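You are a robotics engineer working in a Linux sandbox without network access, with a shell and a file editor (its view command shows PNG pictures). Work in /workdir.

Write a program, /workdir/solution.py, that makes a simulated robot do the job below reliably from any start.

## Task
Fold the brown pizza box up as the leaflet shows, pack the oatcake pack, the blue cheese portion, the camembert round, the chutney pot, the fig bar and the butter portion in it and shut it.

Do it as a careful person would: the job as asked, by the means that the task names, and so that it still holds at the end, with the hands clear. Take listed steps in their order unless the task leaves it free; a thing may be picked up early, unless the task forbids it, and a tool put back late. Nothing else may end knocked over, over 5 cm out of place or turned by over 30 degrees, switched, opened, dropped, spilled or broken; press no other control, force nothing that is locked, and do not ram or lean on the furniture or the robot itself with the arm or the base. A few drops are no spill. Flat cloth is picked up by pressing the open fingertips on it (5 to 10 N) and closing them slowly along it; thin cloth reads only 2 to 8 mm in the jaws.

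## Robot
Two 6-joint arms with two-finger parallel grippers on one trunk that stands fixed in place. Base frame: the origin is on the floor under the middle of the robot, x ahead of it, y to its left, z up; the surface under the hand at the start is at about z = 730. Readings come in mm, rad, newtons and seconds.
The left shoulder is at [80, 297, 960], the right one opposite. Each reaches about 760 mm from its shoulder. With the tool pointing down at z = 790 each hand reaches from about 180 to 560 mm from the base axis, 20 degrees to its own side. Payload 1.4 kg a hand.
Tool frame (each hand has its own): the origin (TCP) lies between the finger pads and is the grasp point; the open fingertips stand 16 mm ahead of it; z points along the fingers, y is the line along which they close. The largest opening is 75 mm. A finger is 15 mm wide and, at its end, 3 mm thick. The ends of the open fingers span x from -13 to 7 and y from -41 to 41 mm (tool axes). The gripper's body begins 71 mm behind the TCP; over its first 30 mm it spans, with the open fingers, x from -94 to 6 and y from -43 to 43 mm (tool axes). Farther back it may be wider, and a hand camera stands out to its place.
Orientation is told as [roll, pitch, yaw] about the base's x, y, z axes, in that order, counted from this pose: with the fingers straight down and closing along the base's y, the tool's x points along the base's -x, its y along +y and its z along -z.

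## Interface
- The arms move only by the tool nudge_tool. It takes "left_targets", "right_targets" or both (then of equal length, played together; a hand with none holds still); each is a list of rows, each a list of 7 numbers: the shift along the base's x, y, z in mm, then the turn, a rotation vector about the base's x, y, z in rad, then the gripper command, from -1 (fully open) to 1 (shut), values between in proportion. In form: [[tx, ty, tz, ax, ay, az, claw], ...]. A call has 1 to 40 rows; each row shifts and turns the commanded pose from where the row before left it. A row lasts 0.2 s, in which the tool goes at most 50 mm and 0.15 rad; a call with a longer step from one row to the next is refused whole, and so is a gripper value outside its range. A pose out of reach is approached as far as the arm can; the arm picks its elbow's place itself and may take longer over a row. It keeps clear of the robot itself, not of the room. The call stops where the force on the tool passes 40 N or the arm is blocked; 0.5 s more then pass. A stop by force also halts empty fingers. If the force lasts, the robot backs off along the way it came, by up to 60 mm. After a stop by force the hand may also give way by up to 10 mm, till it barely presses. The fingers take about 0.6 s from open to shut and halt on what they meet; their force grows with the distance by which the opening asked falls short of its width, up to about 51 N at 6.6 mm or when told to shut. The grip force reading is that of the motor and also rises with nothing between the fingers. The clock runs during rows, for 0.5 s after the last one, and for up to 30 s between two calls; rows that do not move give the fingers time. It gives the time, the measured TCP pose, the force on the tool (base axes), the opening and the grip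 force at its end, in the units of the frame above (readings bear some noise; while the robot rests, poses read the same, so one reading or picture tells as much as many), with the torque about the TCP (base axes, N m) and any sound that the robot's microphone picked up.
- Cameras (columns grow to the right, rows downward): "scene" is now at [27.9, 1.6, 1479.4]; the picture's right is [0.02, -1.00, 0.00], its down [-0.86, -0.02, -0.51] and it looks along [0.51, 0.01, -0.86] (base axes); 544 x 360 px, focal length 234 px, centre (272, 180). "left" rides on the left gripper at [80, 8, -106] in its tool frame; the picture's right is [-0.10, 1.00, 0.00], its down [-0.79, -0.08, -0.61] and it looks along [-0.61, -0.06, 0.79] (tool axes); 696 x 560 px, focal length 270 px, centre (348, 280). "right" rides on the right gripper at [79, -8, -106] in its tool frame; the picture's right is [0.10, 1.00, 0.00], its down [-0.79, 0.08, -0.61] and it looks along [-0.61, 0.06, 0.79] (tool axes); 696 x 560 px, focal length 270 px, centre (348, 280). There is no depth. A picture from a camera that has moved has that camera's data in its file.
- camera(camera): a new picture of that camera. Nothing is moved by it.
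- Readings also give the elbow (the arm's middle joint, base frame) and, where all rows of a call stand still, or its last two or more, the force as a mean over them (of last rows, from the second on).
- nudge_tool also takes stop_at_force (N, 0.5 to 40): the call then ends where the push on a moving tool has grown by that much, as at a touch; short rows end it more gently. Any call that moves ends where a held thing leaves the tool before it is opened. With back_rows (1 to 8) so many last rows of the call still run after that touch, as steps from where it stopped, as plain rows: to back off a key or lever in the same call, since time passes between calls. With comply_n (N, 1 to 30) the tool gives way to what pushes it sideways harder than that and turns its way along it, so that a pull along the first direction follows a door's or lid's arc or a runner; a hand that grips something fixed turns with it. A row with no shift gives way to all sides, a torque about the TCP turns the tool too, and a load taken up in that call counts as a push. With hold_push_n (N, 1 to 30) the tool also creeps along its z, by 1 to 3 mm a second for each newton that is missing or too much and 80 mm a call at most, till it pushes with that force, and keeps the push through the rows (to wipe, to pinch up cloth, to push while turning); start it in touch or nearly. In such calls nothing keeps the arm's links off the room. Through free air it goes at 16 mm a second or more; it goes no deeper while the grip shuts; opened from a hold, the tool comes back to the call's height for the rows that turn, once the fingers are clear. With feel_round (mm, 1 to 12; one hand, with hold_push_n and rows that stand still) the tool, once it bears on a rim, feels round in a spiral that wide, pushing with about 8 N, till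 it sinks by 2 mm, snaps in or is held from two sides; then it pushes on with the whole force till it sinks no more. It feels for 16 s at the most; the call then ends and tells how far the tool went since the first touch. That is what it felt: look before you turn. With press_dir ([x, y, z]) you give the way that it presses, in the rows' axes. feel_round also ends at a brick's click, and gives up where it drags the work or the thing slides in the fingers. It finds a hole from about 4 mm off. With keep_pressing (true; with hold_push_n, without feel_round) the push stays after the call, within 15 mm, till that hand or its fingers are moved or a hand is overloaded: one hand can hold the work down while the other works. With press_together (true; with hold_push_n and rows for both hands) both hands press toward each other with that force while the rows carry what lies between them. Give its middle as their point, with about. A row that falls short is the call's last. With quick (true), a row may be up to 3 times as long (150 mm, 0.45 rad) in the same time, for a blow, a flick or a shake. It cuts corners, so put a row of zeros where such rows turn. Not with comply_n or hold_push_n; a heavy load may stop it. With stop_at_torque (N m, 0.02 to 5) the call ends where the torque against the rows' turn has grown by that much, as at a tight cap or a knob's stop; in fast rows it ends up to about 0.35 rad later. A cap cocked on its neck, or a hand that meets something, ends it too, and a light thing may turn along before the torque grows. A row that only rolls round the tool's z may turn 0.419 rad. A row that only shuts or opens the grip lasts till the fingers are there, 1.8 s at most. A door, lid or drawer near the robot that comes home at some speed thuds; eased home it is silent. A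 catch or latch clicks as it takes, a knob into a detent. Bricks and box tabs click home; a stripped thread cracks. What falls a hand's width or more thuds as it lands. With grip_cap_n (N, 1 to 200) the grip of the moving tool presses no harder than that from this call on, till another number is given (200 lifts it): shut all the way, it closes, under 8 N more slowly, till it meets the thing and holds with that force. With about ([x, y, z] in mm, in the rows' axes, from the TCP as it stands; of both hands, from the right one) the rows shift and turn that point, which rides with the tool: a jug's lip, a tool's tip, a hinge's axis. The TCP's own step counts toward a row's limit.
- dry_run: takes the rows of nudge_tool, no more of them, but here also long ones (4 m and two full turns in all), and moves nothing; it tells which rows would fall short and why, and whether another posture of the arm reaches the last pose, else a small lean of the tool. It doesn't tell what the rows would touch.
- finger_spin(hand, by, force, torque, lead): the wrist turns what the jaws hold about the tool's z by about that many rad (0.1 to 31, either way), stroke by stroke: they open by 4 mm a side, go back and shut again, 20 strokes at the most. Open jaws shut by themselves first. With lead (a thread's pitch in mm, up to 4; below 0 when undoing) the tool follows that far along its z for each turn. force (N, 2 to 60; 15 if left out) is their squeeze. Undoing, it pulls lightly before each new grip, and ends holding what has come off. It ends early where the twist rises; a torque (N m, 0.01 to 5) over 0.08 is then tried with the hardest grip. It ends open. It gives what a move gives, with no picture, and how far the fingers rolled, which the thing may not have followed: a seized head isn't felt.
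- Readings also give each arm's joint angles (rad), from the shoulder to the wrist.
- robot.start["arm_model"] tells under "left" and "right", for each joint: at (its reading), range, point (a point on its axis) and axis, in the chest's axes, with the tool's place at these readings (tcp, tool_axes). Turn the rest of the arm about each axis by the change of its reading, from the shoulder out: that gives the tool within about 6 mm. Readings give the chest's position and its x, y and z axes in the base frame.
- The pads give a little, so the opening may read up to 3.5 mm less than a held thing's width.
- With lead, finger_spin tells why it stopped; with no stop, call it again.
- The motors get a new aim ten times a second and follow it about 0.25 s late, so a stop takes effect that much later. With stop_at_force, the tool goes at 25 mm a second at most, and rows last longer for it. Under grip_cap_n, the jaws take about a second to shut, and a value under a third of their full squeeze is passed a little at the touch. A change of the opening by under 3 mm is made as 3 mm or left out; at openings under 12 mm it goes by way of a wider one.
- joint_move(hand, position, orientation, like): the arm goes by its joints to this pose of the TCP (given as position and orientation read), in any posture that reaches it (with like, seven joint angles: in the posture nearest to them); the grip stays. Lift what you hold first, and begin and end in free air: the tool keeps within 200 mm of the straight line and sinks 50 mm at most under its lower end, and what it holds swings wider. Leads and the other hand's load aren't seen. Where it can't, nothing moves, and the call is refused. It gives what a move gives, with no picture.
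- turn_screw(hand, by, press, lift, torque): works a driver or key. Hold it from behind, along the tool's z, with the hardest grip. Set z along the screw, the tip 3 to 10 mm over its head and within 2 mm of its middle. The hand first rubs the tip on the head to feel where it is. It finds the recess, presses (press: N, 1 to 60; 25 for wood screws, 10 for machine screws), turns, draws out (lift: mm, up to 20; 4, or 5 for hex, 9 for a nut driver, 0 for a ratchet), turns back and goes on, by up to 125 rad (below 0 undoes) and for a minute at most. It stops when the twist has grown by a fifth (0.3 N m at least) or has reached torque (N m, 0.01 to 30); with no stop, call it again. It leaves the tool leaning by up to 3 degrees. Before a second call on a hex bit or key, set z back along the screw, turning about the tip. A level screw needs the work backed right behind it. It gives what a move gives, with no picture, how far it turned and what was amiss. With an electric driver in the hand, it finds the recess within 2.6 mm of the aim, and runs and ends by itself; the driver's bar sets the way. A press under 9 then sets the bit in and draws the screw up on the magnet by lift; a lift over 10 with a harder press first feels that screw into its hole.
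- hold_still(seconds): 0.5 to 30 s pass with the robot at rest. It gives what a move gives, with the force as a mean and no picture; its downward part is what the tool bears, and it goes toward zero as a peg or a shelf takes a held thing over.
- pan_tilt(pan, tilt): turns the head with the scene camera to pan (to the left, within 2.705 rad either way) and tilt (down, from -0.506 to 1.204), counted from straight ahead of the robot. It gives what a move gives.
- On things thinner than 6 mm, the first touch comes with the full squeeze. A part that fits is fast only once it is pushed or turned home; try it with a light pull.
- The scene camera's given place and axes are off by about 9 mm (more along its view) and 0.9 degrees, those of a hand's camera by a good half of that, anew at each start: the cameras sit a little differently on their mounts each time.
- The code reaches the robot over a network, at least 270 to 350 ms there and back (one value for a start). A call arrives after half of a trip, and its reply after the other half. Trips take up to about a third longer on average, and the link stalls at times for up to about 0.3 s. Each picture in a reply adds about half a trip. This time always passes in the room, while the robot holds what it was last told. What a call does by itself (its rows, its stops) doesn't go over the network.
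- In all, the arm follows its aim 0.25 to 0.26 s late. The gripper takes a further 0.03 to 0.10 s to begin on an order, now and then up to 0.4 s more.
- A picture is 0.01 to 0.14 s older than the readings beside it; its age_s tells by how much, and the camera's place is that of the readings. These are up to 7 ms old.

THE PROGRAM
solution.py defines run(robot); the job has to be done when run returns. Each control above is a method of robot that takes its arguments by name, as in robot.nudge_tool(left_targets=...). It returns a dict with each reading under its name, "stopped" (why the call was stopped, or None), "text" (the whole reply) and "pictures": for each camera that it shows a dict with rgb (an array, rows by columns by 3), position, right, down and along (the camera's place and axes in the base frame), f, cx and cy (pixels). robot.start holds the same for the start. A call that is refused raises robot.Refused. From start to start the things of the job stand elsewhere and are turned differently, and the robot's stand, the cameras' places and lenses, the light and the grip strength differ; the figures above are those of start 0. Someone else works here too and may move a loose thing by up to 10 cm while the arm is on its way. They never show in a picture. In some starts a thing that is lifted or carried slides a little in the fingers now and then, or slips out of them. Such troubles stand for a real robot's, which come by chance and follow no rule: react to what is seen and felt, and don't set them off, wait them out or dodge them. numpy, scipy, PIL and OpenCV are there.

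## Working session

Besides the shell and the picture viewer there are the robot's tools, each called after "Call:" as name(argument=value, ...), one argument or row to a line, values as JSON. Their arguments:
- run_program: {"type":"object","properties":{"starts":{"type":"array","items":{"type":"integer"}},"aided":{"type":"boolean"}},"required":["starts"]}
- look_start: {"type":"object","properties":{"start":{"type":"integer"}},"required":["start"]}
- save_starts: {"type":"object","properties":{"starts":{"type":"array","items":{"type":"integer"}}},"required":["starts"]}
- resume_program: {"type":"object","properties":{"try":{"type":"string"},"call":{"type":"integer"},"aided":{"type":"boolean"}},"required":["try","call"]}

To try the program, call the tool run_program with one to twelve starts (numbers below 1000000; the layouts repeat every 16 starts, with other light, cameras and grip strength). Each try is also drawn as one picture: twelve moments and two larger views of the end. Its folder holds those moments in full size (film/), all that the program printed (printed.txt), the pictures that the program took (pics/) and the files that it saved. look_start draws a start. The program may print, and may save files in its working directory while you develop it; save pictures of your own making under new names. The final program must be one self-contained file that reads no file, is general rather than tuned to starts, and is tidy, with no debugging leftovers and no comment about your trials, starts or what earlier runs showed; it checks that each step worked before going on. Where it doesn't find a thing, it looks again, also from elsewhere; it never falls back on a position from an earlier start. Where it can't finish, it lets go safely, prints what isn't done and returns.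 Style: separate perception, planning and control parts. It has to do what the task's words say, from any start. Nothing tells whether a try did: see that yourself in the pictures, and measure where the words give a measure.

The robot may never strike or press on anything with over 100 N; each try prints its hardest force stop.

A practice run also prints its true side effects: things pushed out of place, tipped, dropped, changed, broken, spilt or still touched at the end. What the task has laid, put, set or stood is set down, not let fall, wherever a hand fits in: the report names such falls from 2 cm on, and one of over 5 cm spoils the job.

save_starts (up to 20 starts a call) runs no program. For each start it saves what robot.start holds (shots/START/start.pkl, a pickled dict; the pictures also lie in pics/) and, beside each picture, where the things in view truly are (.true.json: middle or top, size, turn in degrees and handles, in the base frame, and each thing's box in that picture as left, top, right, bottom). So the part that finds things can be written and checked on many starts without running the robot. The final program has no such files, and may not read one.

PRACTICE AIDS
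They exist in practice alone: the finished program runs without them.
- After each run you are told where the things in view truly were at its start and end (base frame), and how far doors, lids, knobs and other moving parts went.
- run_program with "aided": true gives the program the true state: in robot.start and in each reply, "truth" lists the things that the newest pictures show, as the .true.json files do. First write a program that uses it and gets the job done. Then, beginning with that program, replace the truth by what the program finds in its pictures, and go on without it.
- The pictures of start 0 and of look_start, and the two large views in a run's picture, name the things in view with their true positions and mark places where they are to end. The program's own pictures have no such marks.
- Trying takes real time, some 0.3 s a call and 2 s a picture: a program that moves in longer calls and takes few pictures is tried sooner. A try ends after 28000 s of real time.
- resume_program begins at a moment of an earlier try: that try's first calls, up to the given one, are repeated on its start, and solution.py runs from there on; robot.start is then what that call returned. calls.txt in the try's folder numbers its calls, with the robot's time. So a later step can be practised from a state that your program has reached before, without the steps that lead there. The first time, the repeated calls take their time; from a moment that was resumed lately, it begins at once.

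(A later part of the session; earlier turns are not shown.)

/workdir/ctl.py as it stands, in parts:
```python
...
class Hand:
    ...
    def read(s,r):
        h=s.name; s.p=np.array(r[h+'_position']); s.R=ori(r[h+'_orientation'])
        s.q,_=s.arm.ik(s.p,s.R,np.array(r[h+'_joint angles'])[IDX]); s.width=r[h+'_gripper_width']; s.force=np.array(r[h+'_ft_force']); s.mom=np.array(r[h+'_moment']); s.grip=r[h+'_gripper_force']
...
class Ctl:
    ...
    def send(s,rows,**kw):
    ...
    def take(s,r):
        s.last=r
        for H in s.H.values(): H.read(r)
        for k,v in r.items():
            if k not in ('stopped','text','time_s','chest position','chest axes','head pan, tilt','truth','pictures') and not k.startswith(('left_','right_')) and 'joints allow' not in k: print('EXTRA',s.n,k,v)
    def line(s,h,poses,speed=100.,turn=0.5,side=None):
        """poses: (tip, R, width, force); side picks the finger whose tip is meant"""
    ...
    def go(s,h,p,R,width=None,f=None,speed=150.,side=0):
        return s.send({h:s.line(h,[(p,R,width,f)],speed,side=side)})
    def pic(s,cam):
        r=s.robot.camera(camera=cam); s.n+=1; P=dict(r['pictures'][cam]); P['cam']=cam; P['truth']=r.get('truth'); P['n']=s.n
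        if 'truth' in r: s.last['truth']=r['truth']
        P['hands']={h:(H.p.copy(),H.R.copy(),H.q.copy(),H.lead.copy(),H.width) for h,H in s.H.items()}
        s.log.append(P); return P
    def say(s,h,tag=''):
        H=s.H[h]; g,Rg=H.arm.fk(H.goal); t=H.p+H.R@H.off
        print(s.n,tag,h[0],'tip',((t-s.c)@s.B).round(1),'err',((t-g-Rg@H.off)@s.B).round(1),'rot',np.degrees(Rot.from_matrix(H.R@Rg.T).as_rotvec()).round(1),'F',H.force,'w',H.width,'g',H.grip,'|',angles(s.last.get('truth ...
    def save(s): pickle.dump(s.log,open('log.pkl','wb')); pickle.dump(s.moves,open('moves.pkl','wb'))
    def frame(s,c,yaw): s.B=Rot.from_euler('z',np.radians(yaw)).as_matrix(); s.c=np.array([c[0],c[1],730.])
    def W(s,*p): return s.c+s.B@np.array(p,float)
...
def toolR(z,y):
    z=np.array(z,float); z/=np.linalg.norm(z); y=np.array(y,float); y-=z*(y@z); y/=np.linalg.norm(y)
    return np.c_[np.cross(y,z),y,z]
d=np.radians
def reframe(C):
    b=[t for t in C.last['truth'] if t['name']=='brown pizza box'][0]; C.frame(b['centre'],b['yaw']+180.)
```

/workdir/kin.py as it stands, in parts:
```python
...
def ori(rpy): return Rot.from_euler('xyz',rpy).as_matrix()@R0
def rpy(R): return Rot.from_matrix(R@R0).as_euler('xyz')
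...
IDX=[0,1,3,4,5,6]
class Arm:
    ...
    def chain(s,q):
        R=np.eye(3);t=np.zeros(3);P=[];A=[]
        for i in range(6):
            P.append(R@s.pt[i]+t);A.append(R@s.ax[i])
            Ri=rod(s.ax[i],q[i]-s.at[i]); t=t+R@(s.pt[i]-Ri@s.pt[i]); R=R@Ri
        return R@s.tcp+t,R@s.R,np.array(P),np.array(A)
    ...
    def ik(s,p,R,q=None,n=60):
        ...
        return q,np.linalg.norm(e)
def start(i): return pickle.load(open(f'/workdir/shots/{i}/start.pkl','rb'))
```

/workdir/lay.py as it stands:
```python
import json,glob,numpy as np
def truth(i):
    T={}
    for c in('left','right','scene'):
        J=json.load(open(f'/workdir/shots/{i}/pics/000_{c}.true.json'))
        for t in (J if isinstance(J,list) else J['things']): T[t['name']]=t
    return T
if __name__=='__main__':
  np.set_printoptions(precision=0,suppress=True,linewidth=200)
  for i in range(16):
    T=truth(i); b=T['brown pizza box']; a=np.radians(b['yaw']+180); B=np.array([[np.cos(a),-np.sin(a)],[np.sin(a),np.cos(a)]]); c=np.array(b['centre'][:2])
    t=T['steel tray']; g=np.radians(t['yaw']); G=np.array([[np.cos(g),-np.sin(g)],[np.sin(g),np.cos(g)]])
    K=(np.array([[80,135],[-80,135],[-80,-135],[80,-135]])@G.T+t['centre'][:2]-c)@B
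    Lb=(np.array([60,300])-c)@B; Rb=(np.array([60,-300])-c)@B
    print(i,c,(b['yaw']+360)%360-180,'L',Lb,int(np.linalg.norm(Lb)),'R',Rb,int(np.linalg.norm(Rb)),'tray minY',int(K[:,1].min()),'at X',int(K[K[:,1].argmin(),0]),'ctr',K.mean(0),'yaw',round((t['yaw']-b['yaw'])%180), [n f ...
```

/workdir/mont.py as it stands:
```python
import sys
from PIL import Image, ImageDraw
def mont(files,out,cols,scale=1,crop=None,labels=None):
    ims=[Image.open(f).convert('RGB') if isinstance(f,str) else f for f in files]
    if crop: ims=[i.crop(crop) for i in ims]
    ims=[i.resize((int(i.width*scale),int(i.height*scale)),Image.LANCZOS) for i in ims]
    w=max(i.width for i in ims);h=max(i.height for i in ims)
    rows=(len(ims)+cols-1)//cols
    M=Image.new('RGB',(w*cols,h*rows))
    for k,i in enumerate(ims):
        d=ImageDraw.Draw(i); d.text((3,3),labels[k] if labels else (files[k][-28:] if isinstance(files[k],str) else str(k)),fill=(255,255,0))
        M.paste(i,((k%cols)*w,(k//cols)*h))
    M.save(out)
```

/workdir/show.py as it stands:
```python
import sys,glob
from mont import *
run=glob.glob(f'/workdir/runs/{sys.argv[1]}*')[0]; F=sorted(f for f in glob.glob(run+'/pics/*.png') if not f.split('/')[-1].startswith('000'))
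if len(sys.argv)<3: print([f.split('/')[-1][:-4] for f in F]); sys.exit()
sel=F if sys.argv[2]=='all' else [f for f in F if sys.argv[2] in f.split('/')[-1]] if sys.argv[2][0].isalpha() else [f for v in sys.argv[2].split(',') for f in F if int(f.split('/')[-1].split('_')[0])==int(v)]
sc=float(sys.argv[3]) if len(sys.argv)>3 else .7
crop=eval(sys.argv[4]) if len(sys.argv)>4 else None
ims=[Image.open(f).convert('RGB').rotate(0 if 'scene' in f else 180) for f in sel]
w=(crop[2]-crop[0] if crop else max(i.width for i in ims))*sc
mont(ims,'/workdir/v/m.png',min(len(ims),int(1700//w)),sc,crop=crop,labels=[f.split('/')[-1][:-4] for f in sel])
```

```bash
cd /workdir; cat > fake.py <<'E'
"""ideal kinematic stand-in for the robot: catches crashes and unreachable poses"""
import sys,runpy,os,numpy as np
from kin import *
from lay import truth
class Fake:
    class Refused(Exception): pass
    def __init__(s,i):
        s.start=start(i); s.T=list(truth(i).values()); s.start['truth']=s.T; s.r={k:v for k,v in s.start.items() if k!='pictures'}
        s.A={h:Arm(s.start,h) for h in('left','right')}; s.p={h:np.array(s.r[h+'_position']) for h in s.A}; s.R={h:ori(s.r[h+'_orientation']) for h in s.A}; s.q={h:np.array(s.r[h+'_joint angles'])[IDX] for h in s.A}; s.t=0; s.n=0
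    def nudge_tool(s,left_targets=None,right_targets=None,**kw):
        s.n+=1
        for h,rows in(('left',left_targets),('right',right_targets)):
            if rows is None: continue
            assert 1<=len(rows)<=40
            for r in rows:
                if np.linalg.norm(r[:3])>50 or np.linalg.norm(r[3:6])>.15 or abs(r[6])>1: print('REFUSED',s.n,h,np.round(r,2))
                s.p[h]=s.p[h]+r[:3]; s.R[h]=Rot.from_rotvec(r[3:6]).as_matrix()@s.R[h]; s.q[h],e=s.A[h].ik(s.p[h],s.R[h],s.q[h])
                P=s.A[h].chain(s.q[h])[2]
                if min(P[3][0],P[4][0])<150 and min(P[3][2],P[4][2])<945: print('PLATE',s.n,h,P[3].round(),P[4].round())
            n=len(rows); s.r[h+'_position']=list(s.p[h]); s.r[h+'_orientation']=list(rpy(s.R[h])); s.r[h+'_joint angles']=list(np.insert(s.q[h],2,0)); s.r[h+'_gripper_width']=(1-rows[-1][6])*37.5
        s.t+=n*.2+.8; s.r['time_s']=s.t
        return dict(s.r,stopped=None,pictures={})
    def hold_still(s,seconds): s.n+=1; return dict(s.r,stopped=None,pictures={})
    def pan_tilt(s,**k): s.n+=1; return dict(s.r,stopped=None,pictures=s.start['pictures'])
    def camera(s,camera): s.n+=1; return dict(pictures=s.start['pictures'],truth=s.T)
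if __name__=='__main__':
    os.makedirs('/tmp/fake',exist_ok=True); os.chdir('/tmp/fake'); F=Fake(int(sys.argv[1])); runpy.run_path('/workdir/solution.py')['run'](F); print('END',F.n,F.t)
E
cat > mk.sh <<'E'
#!/bin/bash
cat kin.py ctl.py $1.py > solution.py; python3 fake.py ${2:-3} 2>&1 | grep -E 'IK short|REFUSED|PLATE|Error|Traceback|File|END' | head -${3:-12}
E
chmod +x mk.sh
cat > e11.py <<'E'
def run(robot):
    C=Ctl(robot); C.frame([364,-149],3); W=C.W; B=C.B
    C.H['left'].claw=C.H['right'].claw=-1
    C.go('right',W(-60,-20,100),ori(d([0,0,90])),75)
    RL=ori(d([0,-25,-55]))
    C.go('left',W(50,60,60),RL,75);C.go('left',W(50,60,10),RL,75,speed=60); C.go('left',W(50,60,8),RL,75,[0,0,-7],40); C.say('left')
    def RR(t): return toolR(B@[np.sin(d(t)),0,-np.cos(d(t))],B@[1,0,0])
    def g(x,z,t=20,w=10,f=(0,0,0),sp=50,say=True):
        C.send({'right':C.line('right',[(W(x,30,z),RR(t),w,B@f)],sp,side=1,turn=0.6)})
        if say: C.say('right',f'x{x:.0f} z{z:.0f} t{t} w{w}')
    g(-160,40,sp=100);g(-160,-25); C.pic('scene');C.pic('left')
    for path in ([(-130,-25),(-128,-10)],[(-130,-25),(-126,0)],[(-130,-25),(-126,0),(-118,10)],[(-130,-25),(-126,0),(-110,20)],[(-150,0),(-126,0),(-97,25)],[(-150,10),(-120,10),(-85,28)],[(-150,10),(-110,20),(-70,22)],[(-150,10),(-110,20),(-70,22),(-55,12)]):
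        for p in path[:-1]: g(*p,say=False)
        g(*path[-1]); C.pic('left') if path[-1][0]>-100 else None
        g(-160,max(path[-1][1]-15,-25)); g(-160,-25,say=False)
    C.pic('right')
    C.save()
E
./mk.sh e11; head -14 runs/013_start3/calls.txt; head -8 runs/013_start3/printed.txt
```

```text
IK short right [ 202.649 -127.415  770.   ] 65.7
PLATE 5 right [ 130. -192. 1009.] [ 158. -149.  943.]
IK short right [ 202.649 -127.415  705.   ] 65.7
PLATE 6 right [ 129. -193.  999.] [ 158. -148.  935.]
PLATE 6 right [ 129. -193.  990.] [ 158. -149.  926.]
PLATE 6 right [ 129. -193.  981.] [ 158. -149.  917.]
PLATE 6 right [ 129. -194.  972.] [ 157. -149.  908.]
PLATE 6 right [ 129. -194.  963.] [ 157. -149.  899.]
PLATE 6 right [ 129. -194.  954.] [ 158. -149.  889.]
PLATE 6 right [ 131. -191.  945.] [ 161. -145.  881.]
IK short right [ 232.608 -125.845  705.   ] 44.3
PLATE 9 right [ 138. -190.  945.] [ 169. -145.  881.]
1 2.4 s nudge_tool
2 2.7 s camera
3 4.7 s nudge_tool
4 6.3 s nudge_tool
5 8.4 s nudge_tool
6 9.9 s nudge_tool
7 11.5 s nudge_tool
8 13.3 s nudge_tool
9 17.4 s nudge_tool
10 20.6 s nudge_tool
11 22.5 s nudge_tool
12 24.2 s nudge_tool
13 29.5 s nudge_tool
14 31.2 s nudge_tool
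4  r tip [ 29.8 -71.    3.1] err [-0.2 -1.   1.1] rot [ 0.  -0.1  0.1] F [-1.1  0.  10.5] w 75.1 g 0.1 |  box=[419.0, -136.0, 731.0] -179.0 t0
5  r tip [-12.4 -81.3   2.9] err [14.2  1.5  0.9] rot [ 0.8 -3.2 -0.6] F [6.4 1.8 4.4] w 75.1 g 0.0 |  box=[386.0, -144.0, 731.0] -177.0 t0
6  r tip [ -6.2 -78.7   2.9] err [14.2  1.5  0.9] rot [ 0.8 -3.2 -0.5] F [6.  1.6 7.7] w 75.1 g 0.1 |  box=[365.0, -148.0, 731.0] -177.0 t0
8  r tip [ -0.2 -76.8  29.6] err [-1.   0.6 -2.4] rot [ 0.4  0.3 -0.4] F [ 0.6 -1.1 -3.2] w 75.1 g 0.0 |  box=[364.0, -149.0, 731.0] -177.0 t0
12  l tip [47.1 61.1 10.1] err [-2.9  1.1  2.1] rot [ 0.2  0.3 -0.3] F [0.3 1.6 9.7] w 74.8 g 0.0 |  box=[364.0, -149.0, 731.0] -177.0 t0
EXTRA 13 right hand out of reach, approached as far as the arm can row 22 (row 22: the arm would meet the robot's body; short by 4.0 mm and 0.122 rad)
13 x-158 z40 t15 w0 r tip [-150.4  -77.7   50.2] err [  7.6 -17.7  10.2] rot [-5.2 -0.3 35.7] F [ 3.9 -1.5 -0.8] w 11.2 g 0.0 |  box=[364.0, -149.0, 731.0] -177.0 t0
IK short right [ 209.357 -217.187  708.   ] 25.4
```

```bash
cd /workdir; sed -i 's/-np.cos(d(t))\],B@\[1,0,0\])/-np.cos(d(t))],-B@[1,0,0])/; s/t=20,w=10/t=12,w=10/; s/sp,side=1,turn/sp,side=-1,turn/' e11.py; ./mk.sh e11
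```

```text
END 52 78.99999999999999
```

Call:
resume_program(
  try="013_start3",
  call=8,
  aided=true,
)

```text
start 3: the program ran to its end; ended at 96 s after 52 calls; force stops 0; side effects: graze front is still touched; picture: runs/014_start3/film.png
truly, at the start (base frame, mm): brown pizza box middle [419.0, -136.0, 731.0], turned -179.0 degrees; oatcake pack middle [337.0, 185.0, 743.0], turned -85.0 degrees; brown pizza box inside top [419.0, -138.0, 733.0], turned -179.0 degrees; blue cheese portion middle [343.0, 109.0, 742.0], turned -85.0 degrees; camembert round middle [422.0, 192.0, 743.0], turned -85.0 degrees; chutney pot middle [428.0, 117.0, 743.0], turned -85.0 degrees; fig bar middle [506.0, 200.0, 742.0], turned -85.0 degrees; butter portion middle [513.0, 124.0, 742.0], turned -85.0 degrees; brown pizza box right front ear middle [297.0, -14.0, 731.0], turned to -0.0 degrees (shut 90.0, open 0.0); brown pizza box right side middle [300.0, -139.0, 731.0], turned to 0.0 degrees (shut 90.0, open 0.0); brown pizza box front wall middle [415.0, -12.0, 731.0], turned to -0.0 degrees (shut 90.0, open 0.0); brown pizza box wall top middle [415.0, 15.0, 731.0], turned to -0.0 degrees (shut 90.0, open 0.0); brown pizza box inner wall middle [414.0, 43.0, 731.0], turned to 0.0 degrees (shut 90.0, open 0.0); brown pizza box right back ear middle [303.0, -262.0, 731.0], turned to 0.0 degrees (shut 90.0, open 0.0); steel tray middle [425.0, 154.0, 736.0], turned -85.0 degrees; brown pizza box left front ear middle [534.0, -8.0, 731.0], turned to -0.0 degrees (shut 90.0, open 0.0)
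truly, at the end (base frame, mm): brown pizza box middle [364.0, -149.0, 731.0], turned -177.0 degrees; oatcake pack middle [337.0, 185.0, 743.0], turned -85.0 degrees; brown pizza box inside top [364.0, -150.0, 733.0], turned -177.0 degrees; blue cheese portion middle [343.0, 109.0, 742.0], turned -85.0 degrees; camembert round middle [422.0, 192.0, 743.0], turned -85.0 degrees; chutney pot middle [428.0, 117.0, 743.0], turned -85.0 degrees; butter portion middle [513.0, 124.0, 742.0], turned -85.0 degrees; brown pizza box wall top middle [355.0, 3.0, 731.0], turned to 0.0 degrees (shut 90.0, open 0.0); brown pizza box front wall middle [357.0, -25.0, 731.0], turned to -0.0 degrees (shut 90.0, open 0.0); brown pizza box inner wall middle [353.0, 30.0, 732.0], turned to 0.0 degrees (shut 90.0, open 0.0); brown pizza box left front ear middle [475.0, -17.0, 732.0], turned to -0.0 degrees (shut 90.0, open 0.0); brown pizza box right side middle [246.0, -156.0, 732.0], turned to 0.2 degrees (shut 90.0, open 0.0); brown pizza box right front ear middle [238.0, -31.0, 732.0], turned to -0.0 degrees (shut 90.0, open 0.0); steel tray middle [425.0, 154.0, 736.0], turned -85.0 degrees; brown pizza box right back ear middle [253.0, -279.0, 732.0], turned to 0.2 degrees (shut 90.0, open 0.0); brown pizza box left side middle [483.0, -141.0, 732.0], turned to 0.1 degrees (shut 90.0, open 0.0)
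truly, parts that move: brown pizza box right front ear turns from 90 (shut) to 0 (open) degrees: -0 at the start, -0 to -0 on the way, -0 at the end; brown pizza box right side turns from 90 (shut) to 0 (open) degrees: 0 at the start, 0 to 0.2 on the way, 0.2 at the end; brown pizza box front wall turns from 90 (shut) to 0 (open) degrees: -0 at the start, -0 to -0 on the way, -0 at the end; brown pizza box wall top turns from 90 (shut) to 0 (open) degrees: -0 at the start, -0 to -0 on the way, 0 at the end; brown pizza box inner wall turns from 90 (shut) to 0 (open) degrees: 0 at the start, 0 to 0 on the way, 0 at the end; brown pizza box right back ear turns from 90 (shut) to 0 (open) degrees: 0 at the start, 0 to 0.2 on the way, 0.2 at the end; brown pizza box left front ear turns from 90 (shut) to 0 (open) degrees: -0 at the start, -0 to -0 on the way, -0 at the end; brown pizza box back wall turns from 90 (shut) to 0 (open) degrees: -0 at the start, -0 to -0 on the way, 0 at the end
 arm can row 4 (row 4: the arm would meet the other arm; short by 5.0 mm and 0.0 rad)
14 x-126 z0 t12 w10 r tip [-61.3  -6.7 128.6] err [ 64.7 -36.7 128.6] rot [ 2.   8.8 -3. ] F [ 0.7  1.2 -3.4] w 9.5 g 0.1 |  box=[364.0, -149.0, 731.0] -177.0 t0
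15 x-160 z-15 t12 w10 r tip [-100.9  -16.6  111.2] err [ 59.1 -46.6 126.2] rot [ 0.3  9.5 -3. ] F [ 4.7  2.6 -0.5] w 9.5 g 0.1 |  box=[364.0, -149.0, 731.0] -177.0 t0
19 x-118 z10 t12 w10 r tip [-53.   -6.2 141.1] err [ 65.  -36.2 131.1] rot [ 2.2  8.4 -3.1] F [-1.7  0.4 -2.8] w 9.5 g 0.0 |  box=[364.0, -149.0, 731.0] -177.0 t0
20 x-160 z-5 t12 w10 r tip [-99.3 -16.7 121.3] err [ 60.7 -46.7 126.3] rot [ 0.5  9.1 -3.2] F [ 4.7  1.1 -0.5] w 9.5 g 0.0 |  box=[364.0, -149.0, 731.0] -177.0 t0
24 x-110 z20 t12 w10 r tip [-44.1  -5.8 154.7] err [ 65.9 -35.8 134.7] rot [ 2.4  7.9 -3. ] F [-2.8 -0.7 -2.6] w 9.5 g 0.0 |  box=[364.0, -149.0, 731.0] -177.0 t0
25 x-160 z5 t12 w10 r tip [-98.5 -14.1 132.4] err [ 61.5 -44.1 127.4] rot [ 1.   9.2 -3.2] F [4.4 2.9 0.2] w 9.5 g 0.1 |  box=[364.0, -149.0, 731.0] -177.0 t0
29 x-97 z25 t12 w10 r tip [-29.2  -5.8 163.4] err [ 67.8 -35.8 138.4] rot [ 2.9  7.  -3.2] F [-5.2 -2.5 -1.2] w 9.5 g 0.0 |  box=[364.0, -149.0, 731.0] -177.0 t0
31 x-160 z10 t12 w10 r tip [-95.5  -8.7 143.3] err [ 64.5 -38.7 133.3] rot [ 2.2  8.2 -3.1] F [3.7 2.8 0.2] w 9.5 g 0.1 |  box=[364.0, -149.0, 731.0] -177.0 t0
35 x-85 z28 t12 w10 r tip [-18.1  -6.4 168.2] err [ 66.9 -36.4 140.2] rot [ 3.   7.3 -3.2] F [-5.5 -2.3 -1.8] w 9.5 g 0.1 |  box=[364.0, -149.0, 731.0] -177.0 t0
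37 x-160 z13 t12 w10 r tip [-95.4  -8.7 146.8] err [ 64.6 -38.7 133.8] rot [ 2.1  8.3 -3.2] F [4.5 2.  1.1] w 9.5 g 0.1 |  box=[364.0, -149.0, 731.0] -177.0 t0
41 x-70 z22 t12 w10 r tip [ -8.4 -12.7 153. ] err [ 61.6 -42.7 131. ] rot [ 1.1  8.4 -3.5] F [-5.  -3.5 -0.5] w 9.5 g 0.1 |  box=[364.0, -149.0, 731.0] -177.0 t0
43 x-160 z7 t12 w10 r tip [-96.4  -9.5 138.9] err [ 63.6 -39.5 131.9] rot [ 2.1  8.3 -3.2] F [4.  3.5 0.3] w 9.5 g 0.1 |  box=[364.0, -149.0, 731.0] -177.0 t0
EXTRA 48 right hand out of reach, approached as far as the arm can row 1 (row 1: the arm would meet the other arm; short by 10.0 mm and 0.017 rad)
48 x-55 z12 t12 w10 r tip [ -8.2 -11.9 151.8] err [ 46.8 -41.9 139.8] rot [ 1.1  8.8 -3.2] F [-3.8 -2.4  0. ] w 9.5 g 0.1 |  box=[364.0, -149.0, 731.0] -177.0 t0
50 x-160 z-3 t12 w10 r tip [-110.6  -12.8  139.2] err [ 49.4 -42.8 142.2] rot [ 1.4  9.1 -3.4] F [3.8 2.  0.5] w 9.5 g 0.1 |  box=[364.0, -149.0, 731.0] -177.0 t0
```

```bash
cd /workdir; head -8 runs/014_start3/printed.txt; python3 -c "
from mont import *
import glob
mont(sorted(glob.glob('runs/014_start3/film/*'))[2:6],'v/m.png',2,1)"
```

```text
EXTRA 2 left hand out of reach, approached as far as the arm can row 11 (row 11: the arm would meet the other arm; short by 29.0 mm and 0.087 rad)
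EXTRA 3 the left forearm leant on something, up to 6 N 
EXTRA 4 the left forearm leant on something, up to 5 N 
4  l tip [ 12.7 129.9   8.6] err [-37.3  69.9   0.6] rot [7.5 7.9 8.9] F [0.8 0.1 2.8] w 75.1 g 0.0 |  box=[364.0, -149.0, 731.0] -177.0 t0
EXTRA 5 right hand out of reach, approached as far as the arm can row 2 (row 2: the arm would meet the other arm; short by 14.0 mm and 0.017 rad)
EXTRA 5 the right forearm leant on something, up to 6 N 
5 x-160 z40 t12 w10 r tip [-66.7 -17.1 100.9] err [ 93.3 -47.1  60.9] rot [ 0.3 11.3 -2.9] F [ 2.9 -0.1  0.6] w 58.8 g 0.1 |  box=[364.0, -149.0, 731.0] -177.0 t0
EXTRA 6 right hand out of reach, approached as far as the arm can row 1 (row 1: the arm would meet the other arm; short by 10.0 mm and 0.0 rad)
```

View /workdir/v/m.png

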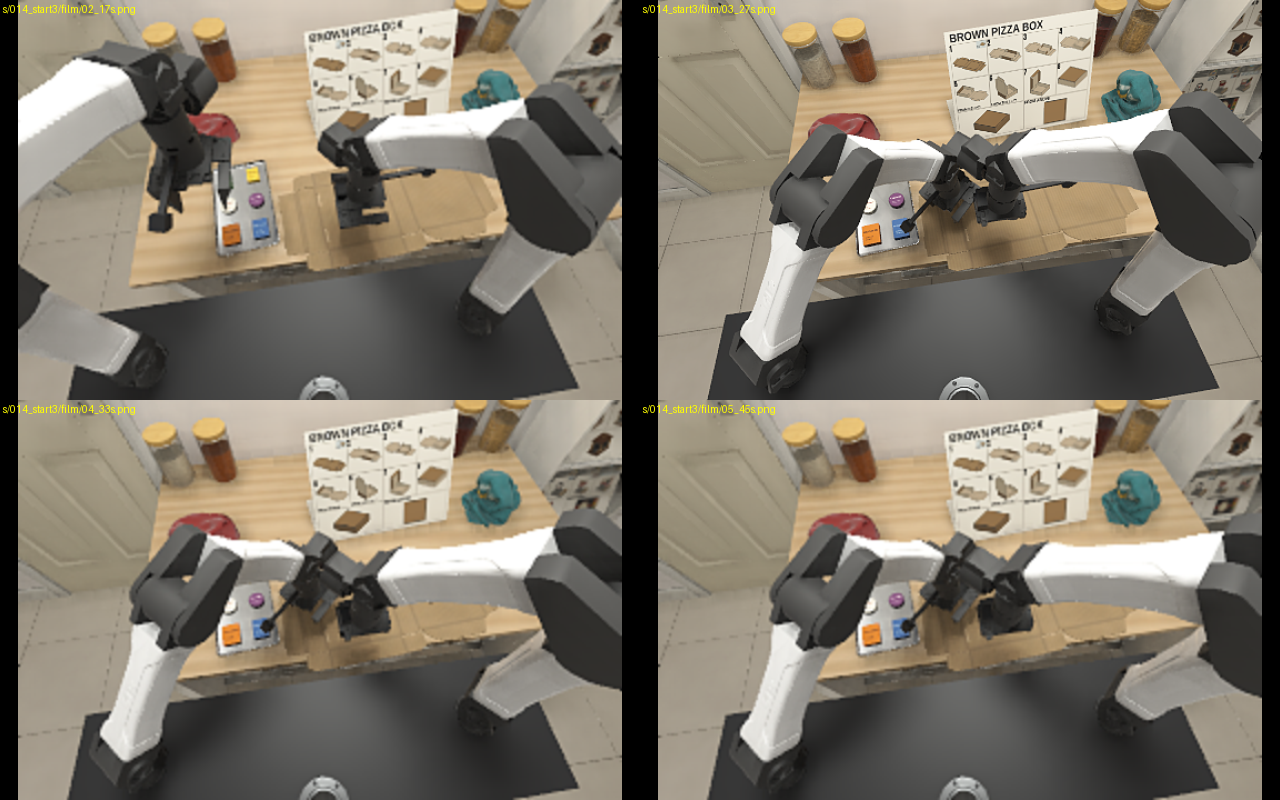

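```bash
cd /workdir; python3 - <<'E'
s=open('kin.py').read()
s=s.replace("def start(i)","""def spheres(A,q,w=75):
    p,R,P,X=A.chain(q); S=[]
    for t in np.linspace(0,1,6): S.append([*(P[1]+(P[2]-P[1])*t),45]); S.append([*(P[2]+(P[3]-P[2])*t),45-8*t])
    S.append([*P[3],48]); c=P[5]+X[5]*((P[4]-P[5])@X[5]); u=(P[4]-c)/np.linalg.norm(P[4]-c)
    S+= [[*c,38],[*(c+u*45),38],[*((c+P[3])/2+u*40),38]]
    for x,y,z,r in [(-44,0,-125,34),(-44,0,-90,34),(-70,-35,-87,25),(-70,35,-87,25),(-15,-35,-87,25),(-15,35,-87,25),(92,0,-118,24),(45,0,-130,14),(0,0,-135,14)]+[(x,s*(w/2+t),z,r) for s in(-1,1) for x,z,r,t in[(0,8,9,0),(-8,-12,16,2),(-20,-40,26,5),(-60,-60,20,12),(-15,-60,20,12)]]:
        S.append([*(p+R@[x,y,z]),r])
    return np.array(S)
def gap(a,b): return (np.linalg.norm(a[:,None,:3]-b[None,:,:3],axis=2)-a[:,None,3]-b[None,:,3]).min()
def start(i)""")
open('kin.py','w').write(s)
s=open('fake.py').read()
s=s.replace("        s.t+=n*.2","        g=gap(*[spheres(s.A[h],s.q[h],s.r[h+'_gripper_width']) for h in s.A])\n        if g<15: print('ARMGAP',s.n,round(g))\n        s.t+=n*.2")
open('fake.py','w').write(s)
s=open('ctl.py').read()
s=s.replace("print('EXTRA',s.n,k,v)","print('EXTRA',s.n,k,v); assert 'out of reach' not in k")
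open('ctl.py','w').write(s)
E
sed -i 's/PLATE|/PLATE|ARMGAP|/' mk.sh; ./mk.sh e11 3 5; echo; sed -i 's/W(-60,-20,100)/W(-80,-90,100)/; s/RL=ori(d(\[0,-25,-55\]))/RL=ori(d([0,-45,-55]))/; s/W(50,60,/W(30,75,/g; s/W(x,30,z)/W(x,-50,z)/' e11.py;  ./mk.sh e11
```

```text
ARMGAP 2 -10
ARMGAP 3 -3
ARMGAP 4 4
ARMGAP 41 3
ARMGAP 47 3

END 52 79.19999999999999
```

Call:
resume_program(
  try="013_start3",
  call=8,
  aided=true,
)

```text
start 3: the program crashed; ended at 27 s after 5 calls; force stops 0; side effects: graze is still touched; picture: runs/015_start3/film.png
truly, at the start (base frame, mm): brown pizza box middle [419.0, -136.0, 731.0], turned -179.0 degrees; oatcake pack middle [337.0, 185.0, 743.0], turned -85.0 degrees; brown pizza box inside top [419.0, -138.0, 733.0], turned -179.0 degrees; blue cheese portion middle [343.0, 109.0, 742.0], turned -85.0 degrees; camembert round middle [422.0, 192.0, 743.0], turned -85.0 degrees; chutney pot middle [428.0, 117.0, 743.0], turned -85.0 degrees; fig bar middle [506.0, 200.0, 742.0], turned -85.0 degrees; butter portion middle [513.0, 124.0, 742.0], turned -85.0 degrees; brown pizza box right front ear middle [297.0, -14.0, 731.0], turned to -0.0 degrees (shut 90.0, open 0.0); brown pizza box right side middle [300.0, -139.0, 731.0], turned to 0.0 degrees (shut 90.0, open 0.0); brown pizza box front wall middle [415.0, -12.0, 731.0], turned to -0.0 degrees (shut 90.0, open 0.0); brown pizza box wall top middle [415.0, 15.0, 731.0], turned to -0.0 degrees (shut 90.0, open 0.0); brown pizza box inner wall middle [414.0, 43.0, 731.0], turned to 0.0 degrees (shut 90.0, open 0.0); brown pizza box right back ear middle [303.0, -262.0, 731.0], turned to 0.0 degrees (shut 90.0, open 0.0); steel tray middle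 [425.0, 154.0, 736.0], turned -85.0 degrees; brown pizza box left front ear middle [534.0, -8.0, 731.0], turned to -0.0 degrees (shut 90.0, open 0.0)
truly, at the end (base frame, mm): brown pizza box middle [366.0, -152.0, 731.0], turned -177.0 degrees; oatcake pack middle [337.0, 185.0, 743.0], turned -85.0 degrees; brown pizza box inside top [366.0, -154.0, 733.0], turned -177.0 degrees; blue cheese portion middle [343.0, 109.0, 742.0], turned -85.0 degrees; camembert round middle [422.0, 192.0, 743.0], turned -85.0 degrees; chutney pot middle [428.0, 117.0, 743.0], turned -85.0 degrees; fig bar middle [506.0, 200.0, 742.0], turned -85.0 degrees; butter portion middle [513.0, 124.0, 742.0], turned -85.0 degrees; brown pizza box front wall middle [359.0, -28.0, 731.0], turned to 0.0 degrees (shut 90.0, open 0.0); brown pizza box wall top middle [357.0, -1.0, 732.0], turned to 0.0 degrees (shut 90.0, open 0.0); brown pizza box right side middle [247.0, -159.0, 732.0], turned to 0.2 degrees (shut 90.0, open 0.0); brown pizza box inner wall middle [356.0, 27.0, 732.0], turned to 0.0 degrees (shut 90.0, open 0.0); brown pizza box left front ear middle [477.0, -21.0, 732.0], turned to 0.0 degrees (shut 90.0, open 0.0); brown pizza box right back ear middle [255.0, -282.0, 732.0], turned to 0.2 degrees (shut 90.0, open 0.0); brown pizza box left side middle [484.0, -145.0, 732.0], turned to 0.1 degrees (shut 90.0, open 0.0); brown pizza box right front ear middle [241.0, -34.0, 732.0], turned to -0.0 degrees (shut 90.0, open 0.0)
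truly, parts that move: brown pizza box right front ear turns from 90 (shut) to 0 (open) degrees: -0 at the start, -0 to -0 on the way, -0 at the end; brown pizza box right side turns from 90 (shut) to 0 (open) degrees: 0 at the start, 0 to 0.2 on the way, 0.2 at the end; brown pizza box front wall turns from 90 (shut) to 0 (open) degrees: -0 at the start, -0 to -0 on the way, 0 at the end; brown pizza box wall top turns from 90 (shut) to 0 (open) degrees: -0 at the start, -0 to -0 on the way, 0 at the end; brown pizza box inner wall turns from 90 (shut) to 0 (open) degrees: 0 at the start, 0 to 0 on the way, 0 at the end; brown pizza box right back ear turns from 90 (shut) to 0 (open) degrees: 0 at the start, 0 to 0.2 on the way, 0.2 at the end; brown pizza box left front ear turns from 90 (shut) to 0 (open) degrees: -0 at the start, -0 to -0 on the way, 0 at the end; brown pizza box back wall turns from 90 (shut) to 0 (open) degrees: -0 at the start, -0 to -0 on the way, 0 at the end
4  l tip [28.3 72.9 13.2] err [-1.7 -2.1  5.2] rot [-0.3  0.1 -0.7] F [-1.1  1.9 14.1] w 74.8 g 0.1 |  box=[366.0, -152.0, 731.0] -177.0 t0
EXTRA 5 right hand out of reach, approached as far as the arm can row 6 (row 6: the arm would meet the robot's body; short by 4.0 mm and 0.0 rad)
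Traceback (most recent call last):
  File "solution.py", line 131, in run
    g(-160,40,sp=100);g(-160,-25); C.pic('scene');C.pic('left')
    ~^^^^^^^^^^^^^^^^
  File "solution.py", line 129, in g
    C.send({'right':C.line('right',[(W(x,-50,z),RR(t),w,B@f)],sp,side=-1,turn=0.6)})
    ~~~~~~^^^^^^^^^^^^^^^^^^^^^^^^^^^^^^^^^^^^^^^^^^^^^^^^^^^^^^^^^^^^^^^^^^^^^^^^^^
  File "solution.py", line 73, in send
    s.take(r)
    ~~~~~~^^^
  File "solution.py", line 81, in take
    if k not in ('stopped','text','time_s','chest position','chest axes','head pan, tilt','truth','pictures') and not k.startswith(('left_','right_')) and 'joints allow' not in k: print('EXTRA',s.n,k,v); assert 'out of reach' not in k
                                                                                                                                                                                                                   ^^^^^^^^^^^^^^^^^^^^^^^
AssertionError
```

```bash
cd /workdir; cat >> ctl.py <<'E'
def drag(C,goal,at=(0,-60)):
    R=ori(d([0,0,0])); W=C.W
    C.go('right',W(*at,60),R,75); C.go('right',W(*at,8),R,75,speed=60); C.go('right',W(*at,2),R,75,[0,0,-6],speed=40)
    p=W(*at,2)
    for k in range(4):
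        reframe(C); e=np.r_[goal-C.c[:2],0]
        if np.linalg.norm(e)<4: break
        p=p+e; C.go('right',p,R,75,4.5*e/np.linalg.norm(e)+[0,0,-6],speed=50)
    C.go('right',p,R,75,speed=40); C.go('right',p+[0,0,40],R,75,speed=40);C.say('right'); reframe(C)
E
python3 - <<'E'
s=open('/workdir/e11.py').read()
s=s.replace("C.frame([364,-149],3); W=C.W; B=C.B","reframe(C); W=C.W; drag(C,np.array([448,-150.])); B=C.B").replace("W(-80,-90,100)","W(-110,-70,100)").replace("t=12","t=25")
open('/workdir/e11.py','w').write(s)
E
./mk.sh e11 4
```

```text
END 61 98.39999999999996
```

Call:
run_program(
  starts=[4],
  aided=true,
)

```text
start 4: the program ran to its end; ended at 97 s after 59 calls; force stops 0; side effects: graze is still touched; picture: runs/016_start4/film.png
truly, at the start (base frame, mm): brown pizza box middle [508.0, -145.0, 731.0], turned -178.0 degrees; oatcake pack middle [455.0, 142.0, 743.0], turned 18.0 degrees; brown pizza box inside top [508.0, -147.0, 733.0], turned -178.0 degrees; blue cheese portion middle [528.0, 166.0, 742.0], turned 18.0 degrees; camembert round middle [429.0, 223.0, 743.0], turned 18.0 degrees; chutney pot middle [501.0, 247.0, 743.0], turned 18.0 degrees; fig bar middle [402.0, 304.0, 742.0], turned 18.0 degrees; butter portion middle [475.0, 328.0, 742.0], turned 18.0 degrees; brown pizza box right front ear middle [384.0, -25.0, 731.0], turned to -0.0 degrees (shut 90.0, open 0.0); brown pizza box right side middle [389.0, -150.0, 731.0], turned to 0.0 degrees (shut 90.0, open 0.0); brown pizza box front wall middle [503.0, -22.0, 731.0], turned to -0.0 degrees (shut 90.0, open 0.0); brown pizza box wall top middle [502.0, 6.0, 731.0], turned to -0.0 degrees (shut 90.0, open 0.0); brown pizza box inner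 wall middle [501.0, 33.0, 731.0], turned to 0.0 degrees (shut 90.0, open 0.0); steel tray middle [465.0, 235.0, 736.0], turned 18.0 degrees; brown pizza box right back ear middle [394.0, -273.0, 731.0], turned to 0.0 degrees (shut 90.0, open 0.0); brown pizza box back wall middle [512.0, -269.0, 731.0], turned to -0.0 degrees (shut 90.0, open 0.0)
truly, at the end (base frame, mm): brown pizza box middle [455.0, -153.0, 731.0], turned -172.0 degrees; oatcake pack middle [455.0, 142.0, 743.0], turned 18.0 degrees; brown pizza box inside top [455.0, -155.0, 733.0], turned -172.0 degrees; blue cheese portion middle [528.0, 166.0, 742.0], turned 18.0 degrees; chutney pot middle [501.0, 247.0, 743.0], turned 18.0 degrees; brown pizza box front wall middle [437.0, -31.0, 732.0], turned to 0.4 degrees (shut 90.0, open 0.0); brown pizza box right side middle [337.0, -170.0, 732.0], turned to 0.2 degrees (shut 90.0, open 0.0); brown pizza box wall top middle [433.0, -3.0, 732.0], turned to 0.0 degrees (shut 90.0, open 0.0); brown pizza box left front ear middle [554.0, -13.0, 732.0], turned to 0.4 degrees (shut 90.0, open 0.0); brown pizza box inner wall middle [429.0, 24.0, 732.0], turned to 0.0 degrees (shut 90.0, open 0.0); brown pizza box right back ear middle [355.0, -292.0, 732.0], turned to 0.1 degrees (shut 90.0, open 0.0); brown pizza box left side middle [572.0, -136.0, 732.0], turned to 0.1 degrees (shut 90.0, open 0.0); brown pizza box right front ear middle [320.0, -47.0, 732.0], turned to -0.0 degrees (shut 90.0, open 0.0); brown pizza box back wall middle [473.0, -276.0, 731.0], turned to 0.0 degrees (shut 90.0, open 0.0); brown pizza box right lid wing middle [382.0, -412.0, 732.0], turned to 0.0 degrees (shut 90.0, open 0.0); brown pizza box left back ear middle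 [590.0, -258.0, 732.0], turned to 0.1 degrees (shut 90.0, open 0.0)
truly, parts that move: brown pizza box right front ear turns from 90 (shut) to 0 (open) degrees: -0 at the start, -0 to -0 on the way, -0 at the end; brown pizza box right side turns from 90 (shut) to 0 (open) degrees: 0 at the start, -0.5 to 6.8 on the way, 0.2 at the end; brown pizza box front wall turns from 90 (shut) to 0 (open) degrees: -0 at the start, -0 to 0.5 on the way, 0.4 at the end; brown pizza box wall top turns from 90 (shut) to 0 (open) degrees: -0 at the start, -0 to -0 on the way, 0 at the end; brown pizza box inner wall turns from 90 (shut) to 0 (open) degrees: 0 at the start, 0 to 0 on the way, 0 at the end; brown pizza box right back ear turns from 90 (shut) to 0 (open) degrees: 0 at the start, 0 to 0.1 on the way, 0.1 at the end; brown pizza box back wall turns from 90 (shut) to 0 (open) degrees: -0 at the start, -0.2 to -0 on the way, 0 at the end; brown pizza box left side turns from 90 (shut) to 0 (open) degrees: 0 at the start, 0 to 0.1 on the way, 0.1 at the end
8  -8.7] rot [-0.6  3.4  0.4] F [-3.4  1.  -5.5] w 9.9 g 0.1 | R_side=6 box=[450.0, -151.0, 732.0] -174.0 t0
22 x-160 z-15 t25 w10 r tip [-166.8  -55.1  -18.5] err [-6.8 -5.1 -3.5] rot [-0.8  1.5 -0.1] F [ 1.3 -0.1  2.8] w 10.2 g 0.0 | R_side=1 box=[450.0, -151.0, 731.0] -174.0 t0
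26 x-118 z10 t25 w10 r tip [-134.   -53.5    1.1] err [-16.   -3.5  -8.9] rot [-0.5  3.5  0.5] F [-2.   0.4 -3.6] w 10.2 g 0.0 | front_wall=0 R_side=0 L_front_ear=0 box=[453.0, -153.0, 731.0] -173.0 t0
27 x-160 z-5 t25 w10 r tip [-166.6  -54.3  -10.4] err [-6.6 -4.3 -5.4] rot [-0.8  1.3 -0.1] F [ 0.8 -0.8  3.3] w 10.2 g 0.0 | front_wall=0 R_side=0 L_front_ear=0 box=[453.0, -153.0, 731.0] -173.0 t0
31 x-110 z20 t25 w10 r tip [-109.   -44.6   20.9] err [1.  5.4 0.9] rot [ 1.5 -0.3  0.5] F [-2.1  0.8 -4.5] w 10.2 g 0.1 | R_side=1 front_wall=0 L_front_ear=0 box=[455.0, -153.0, 731.0] -172.0 t0
32 x-160 z5 t25 w10 r tip [-162.9  -53.7    1.7] err [-2.9 -3.7 -3.3] rot [-0.5  0.8 -0.2] F [ 1.8 -0.9  3. ] w 10.2 g 0.1 | front_wall=0 R_side=1 L_front_ear=0 box=[455.0, -153.0, 731.0] -172.0 t0
36 x-97 z25 t25 w10 r tip [-94.2 -46.5  28. ] err [2.8 3.5 3. ] rot [ 0.7 -0.7  0.3] F [-0.3  1.  -3.2] w 10.2 g 0.1 | front_wall=0 R_side=1 box=[455.0, -153.0, 731.0] -172.0 t0
38 x-160 z10 t25 w10 r tip [-161.3  -51.5    9.2] err [-1.3 -1.5 -0.8] rot [-0.1  0.5  0. ] F [ 3.2  0.  -1.8] w 10.2 g 0.1 | front_wall=0 R_side=1 box=[455.0, -153.0, 731.0] -172.0 t0
42 x-85 z28 t25 w10 r tip [-81.9 -48.5  28.8] err [3.1 1.5 0.8] rot [ 0.6 -0.6  0.2] F [-1.   0.9 -4.1] w 10.2 g 0.1 | front_wall=0 R_side=1 box=[455.0, -153.0, 731.0] -172.0 t0
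44 x-160 z13 t25 w10 r tip [-161.4  -52.6   10.9] err [-1.4 -2.6 -2.1] rot [-0.3  0.3 -0.1] F [ 3.9  0.  -2.7] w 10.2 g 0.1 | front_wall=0 R_side=1 box=[455.0, -153.0, 731.0] -172.0 t0
48 x-70 z22 t25 w10 r tip [-68.9 -49.8  19.9] err [ 1.1  0.2 -2.1] rot [ 0.3 -0.2  0.1] F [-4.3 -0.6  3. ] w 10.2 g 0.1 | front_wall=0 R_side=1 box=[455.0, -153.0, 731.0] -172.0 t0
50 x-160 z7 t25 w10 r tip [-162.5  -51.8    6.2] err [-2.5 -1.8 -0.8] rot [-0.3  0.5 -0.1] F [ 2.6  0.8 -4.2] w 10.2 g 0.0 | front_wall=0 R_side=1 box=[455.0, -153.0, 731.0] -172.0 t0
55 x-55 z12 t25 w10 r tip [-56.6 -49.5  10.7] err [-1.6  0.5 -1.3] rot [-0.1  0.2  0.1] F [-3.3 -0.1  2.6] w 10.2 g 0.1 | R_side=1 box=[455.0, -153.0, 731.0] -172.0 t0
57 x-160 z-3 t25 w10 r tip [-162.2  -53.9   -2.7] err [-2.2 -3.9  0.3] rot [-0.1  0.4 -0.3] F [ 3.3 -0.2 -3. ] w 10.2 g 0.2 |  box=[455.0, -153.0, 731.0] -172.0 t0
```

```bash
cd /workdir; head -12 runs/016_start4/printed.txt; python3 show.py 016 left .8 "(0,100,696,560)"
```

```text
7  r tip [-17.6 -61.7  38.4] err [-2.2  2.3 -3.6] rot [ 0.8  0.6 -0.5] F [-0.1 -0.1 -3.1] w 75.0 g 0.1 |  box=[447.0, -149.0, 731.0] -176.0 t0
11  l tip [28.3 74.2 12.2] err [-1.7 -0.8  4.2] rot [ 0.   0.1 -0.3] F [-0.9  2.5 12.4] w 74.7 g 0.1 |  box=[447.0, -150.0, 731.0] -176.0 t0
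12 x-160 z40 t25 w10 r tip [-171.3  -56.    34.1] err [-11.3  -6.   -5.9] rot [-1.4  2.8  0.3] F [ 1.2 -1.2  2.5] w 10.2 g 0.1 |  box=[447.0, -150.0, 731.0] -176.0 t0
13 x-160 z-25 t25 w10 r tip [-164.   -52.6  -27.4] err [-4.  -2.6 -2.4] rot [-0.5  0.8 -0.5] F [-0.8 -1.   3.2] w 10.2 g 0.0 |  box=[447.0, -150.0, 731.0] -176.0 t0
17 x-128 z-10 t25 w10 r tip [-140.2  -51.2  -16.1] err [-12.2  -1.2  -6.1] rot [-0.2  2.9  0.3] F [-1.8  0.7 -7.1] w 9.9 g 0.0 | R_side=6 box=[449.0, -151.0, 732.0] -175.0 t0
18 x-160 z-25 t25 w10 r tip [-166.6  -54.5  -28.2] err [-6.6 -4.5 -3.2] rot [-0.9  1.3  0.2] F [ 1.3 -0.5  4.3] w 10.2 g 0.0 | R_side=1 box=[449.0, -151.0, 731.0] -175.0 t0
21 x-126 z0 t25 w10 r tip [-139.9  -52.8   -8.7] err [-13.9  -2.8  -8.7] rot [-0.6  3.4  0.4] F [-3.4  1.  -5.5] w 9.9 g 0.1 | R_side=6 box=[450.0, -151.0, 732.0] -174.0 t0
22 x-160 z-15 t25 w10 r tip [-166.8  -55.1  -18.5] err [-6.8 -5.1 -3.5] rot [-0.8  1.5 -0.1] F [ 1.3 -0.1  2.8] w 10.2 g 0.0 | R_side=1 box=[450.0, -151.0, 731.0] -174.0 t0
26 x-118 z10 t25 w10 r tip [-134.   -53.5    1.1] err [-16.   -3.5  -8.9] rot [-0.5  3.5  0.5] F [-2.   0.4 -3.6] w 10.2 g 0.0 | front_wall=0 R_side=0 L_front_ear=0 box=[453.0, -153.0, 731.0] -173.0 t0
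27 x-160 z-5 t25 w10 r tip [-166.6  -54.3  -10.4] err [-6.6 -4.3 -5.4] rot [-0.8  1.3 -0.1] F [ 0.8 -0.8  3.3] w 10.2 g 0.0 | front_wall=0 R_side=0 L_front_ear=0 box=[453.0, -153.0, 731.0] -173.0 t0
31 x-110 z20 t25 w10 r tip [-109.   -44.6   20.9] err [1.  5.4 0.9] rot [ 1.5 -0.3  0.5] F [-2.1  0.8 -4.5] w 10.2 g 0.1 | R_side=1 front_wall=0 L_front_ear=0 box=[455.0, -153.0, 731.0] -172.0 t0
32 x-160 z5 t25 w10 r tip [-162.9  -53.7    1.7] err [-2.9 -3.7 -3.3] rot [-0.5  0.8 -0.2] F [ 1.8 -0.9  3. ] w 10.2 g 0.1 | front_wall=0 R_side=1 L_front_ear=0 box=[455.0, -153.0, 731.0] -172.0 t0
```

View /workdir/v/m.png

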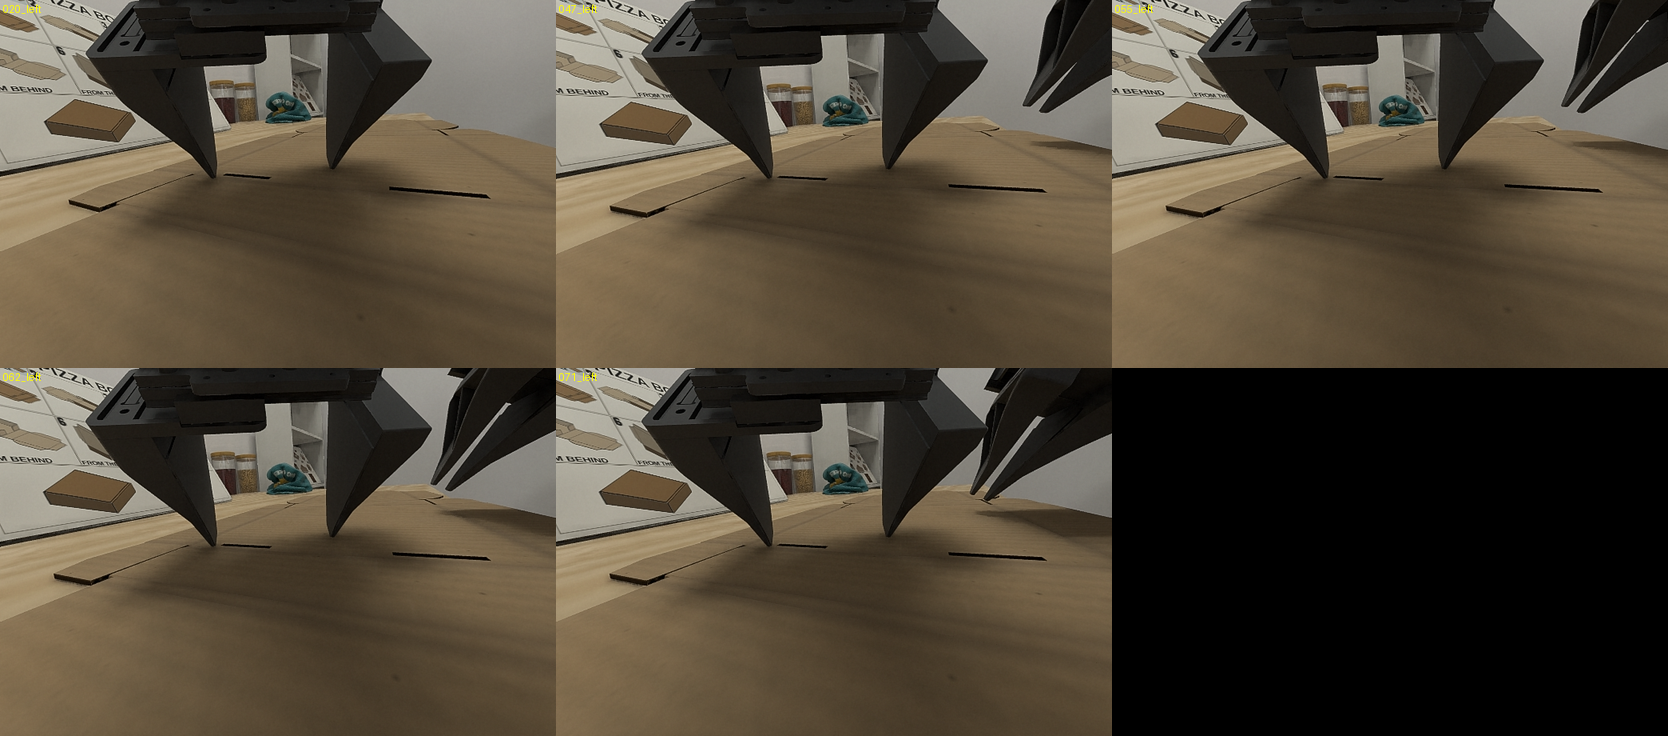

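```bash
cd /workdir; cat > e12.py <<'E'
def run(robot):
    C=Ctl(robot); C.frame([447,-149],4); W=C.W; B=C.B
    R=ori(d([0,0,0]))
    C.go('right',W(20,-50,40),R,75);C.go('right',W(20,-50,6),R,75,speed=60); C.go('right',W(20,-50,3),R,75,[0,0,-12],40); C.say('right')
    z=B@[.45,-.77,-.45]; x=B@[.86,.5,0]; RL=toolR(z,np.cross(z,x)); sd=-1 if RL[2,1]>0 else 1
    def g(x,z,w=60,f=(0,0,0),sp=50,say=True):
        C.send({'left':C.line('left',[(W(x,30,z),RL,w,B@f)],sp,side=sd,turn=0.6)})
        if say: C.say('left',f'x{x:.0f} z{z:.0f}')
    g(-180,100,sp=200,say=False);g(-175,-28,sp=100); C.pic('scene');C.pic('left')
    for path in ([(-122,-28),(-122,-12)],[(-122,-28),(-122,0)],[(-122,-28),(-122,0),(-118,12)],[(-122,-28),(-122,0),(-110,24)],[(-122,-10),(-122,5),(-110,24),(-92,32)],[(-130,10),(-110,24),(-75,30)],[(-130,10),(-110,24),(-75,30),(-60,20)],[(-130,10),(-110,24),(-75,30),(-50,12)]):
        for p in path[:-1]: g(*p,say=False)
        g(*path[-1]); C.pic('left') if path[-1][0]>-120 else None
        g(-165,max(path[-1][1]-15,-28)); g(-165,-28,say=False)
    C.pic('right')
    C.save()
E
./mk.sh e12 4
```

```text
PLATE 5 left [132.  28. 934.] [153. -53. 934.]
PLATE 5 left [132.  28. 915.] [154. -53. 916.]
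PLATE 5 left [133.  29. 897.] [155. -52. 897.]
PLATE 5 left [133.  29. 878.] [155. -52. 879.]
PLATE 5 left [134.  29. 860.] [156. -52. 860.]
PLATE 5 left [134.  30. 841.] [157. -51. 842.]
PLATE 8 left [142.  30. 841.] [166. -50. 841.]
PLATE 8 left [149.  30. 841.] [175. -49. 840.]
PLATE 10 left [145.  35. 844.] [171. -45. 843.]
PLATE 10 left [138.  35. 841.] [162. -45. 840.]
PLATE 11 left [139.  32. 841.] [163. -48. 841.]
PLATE 12 left [150.  30. 841.] [176. -49. 840.]
```

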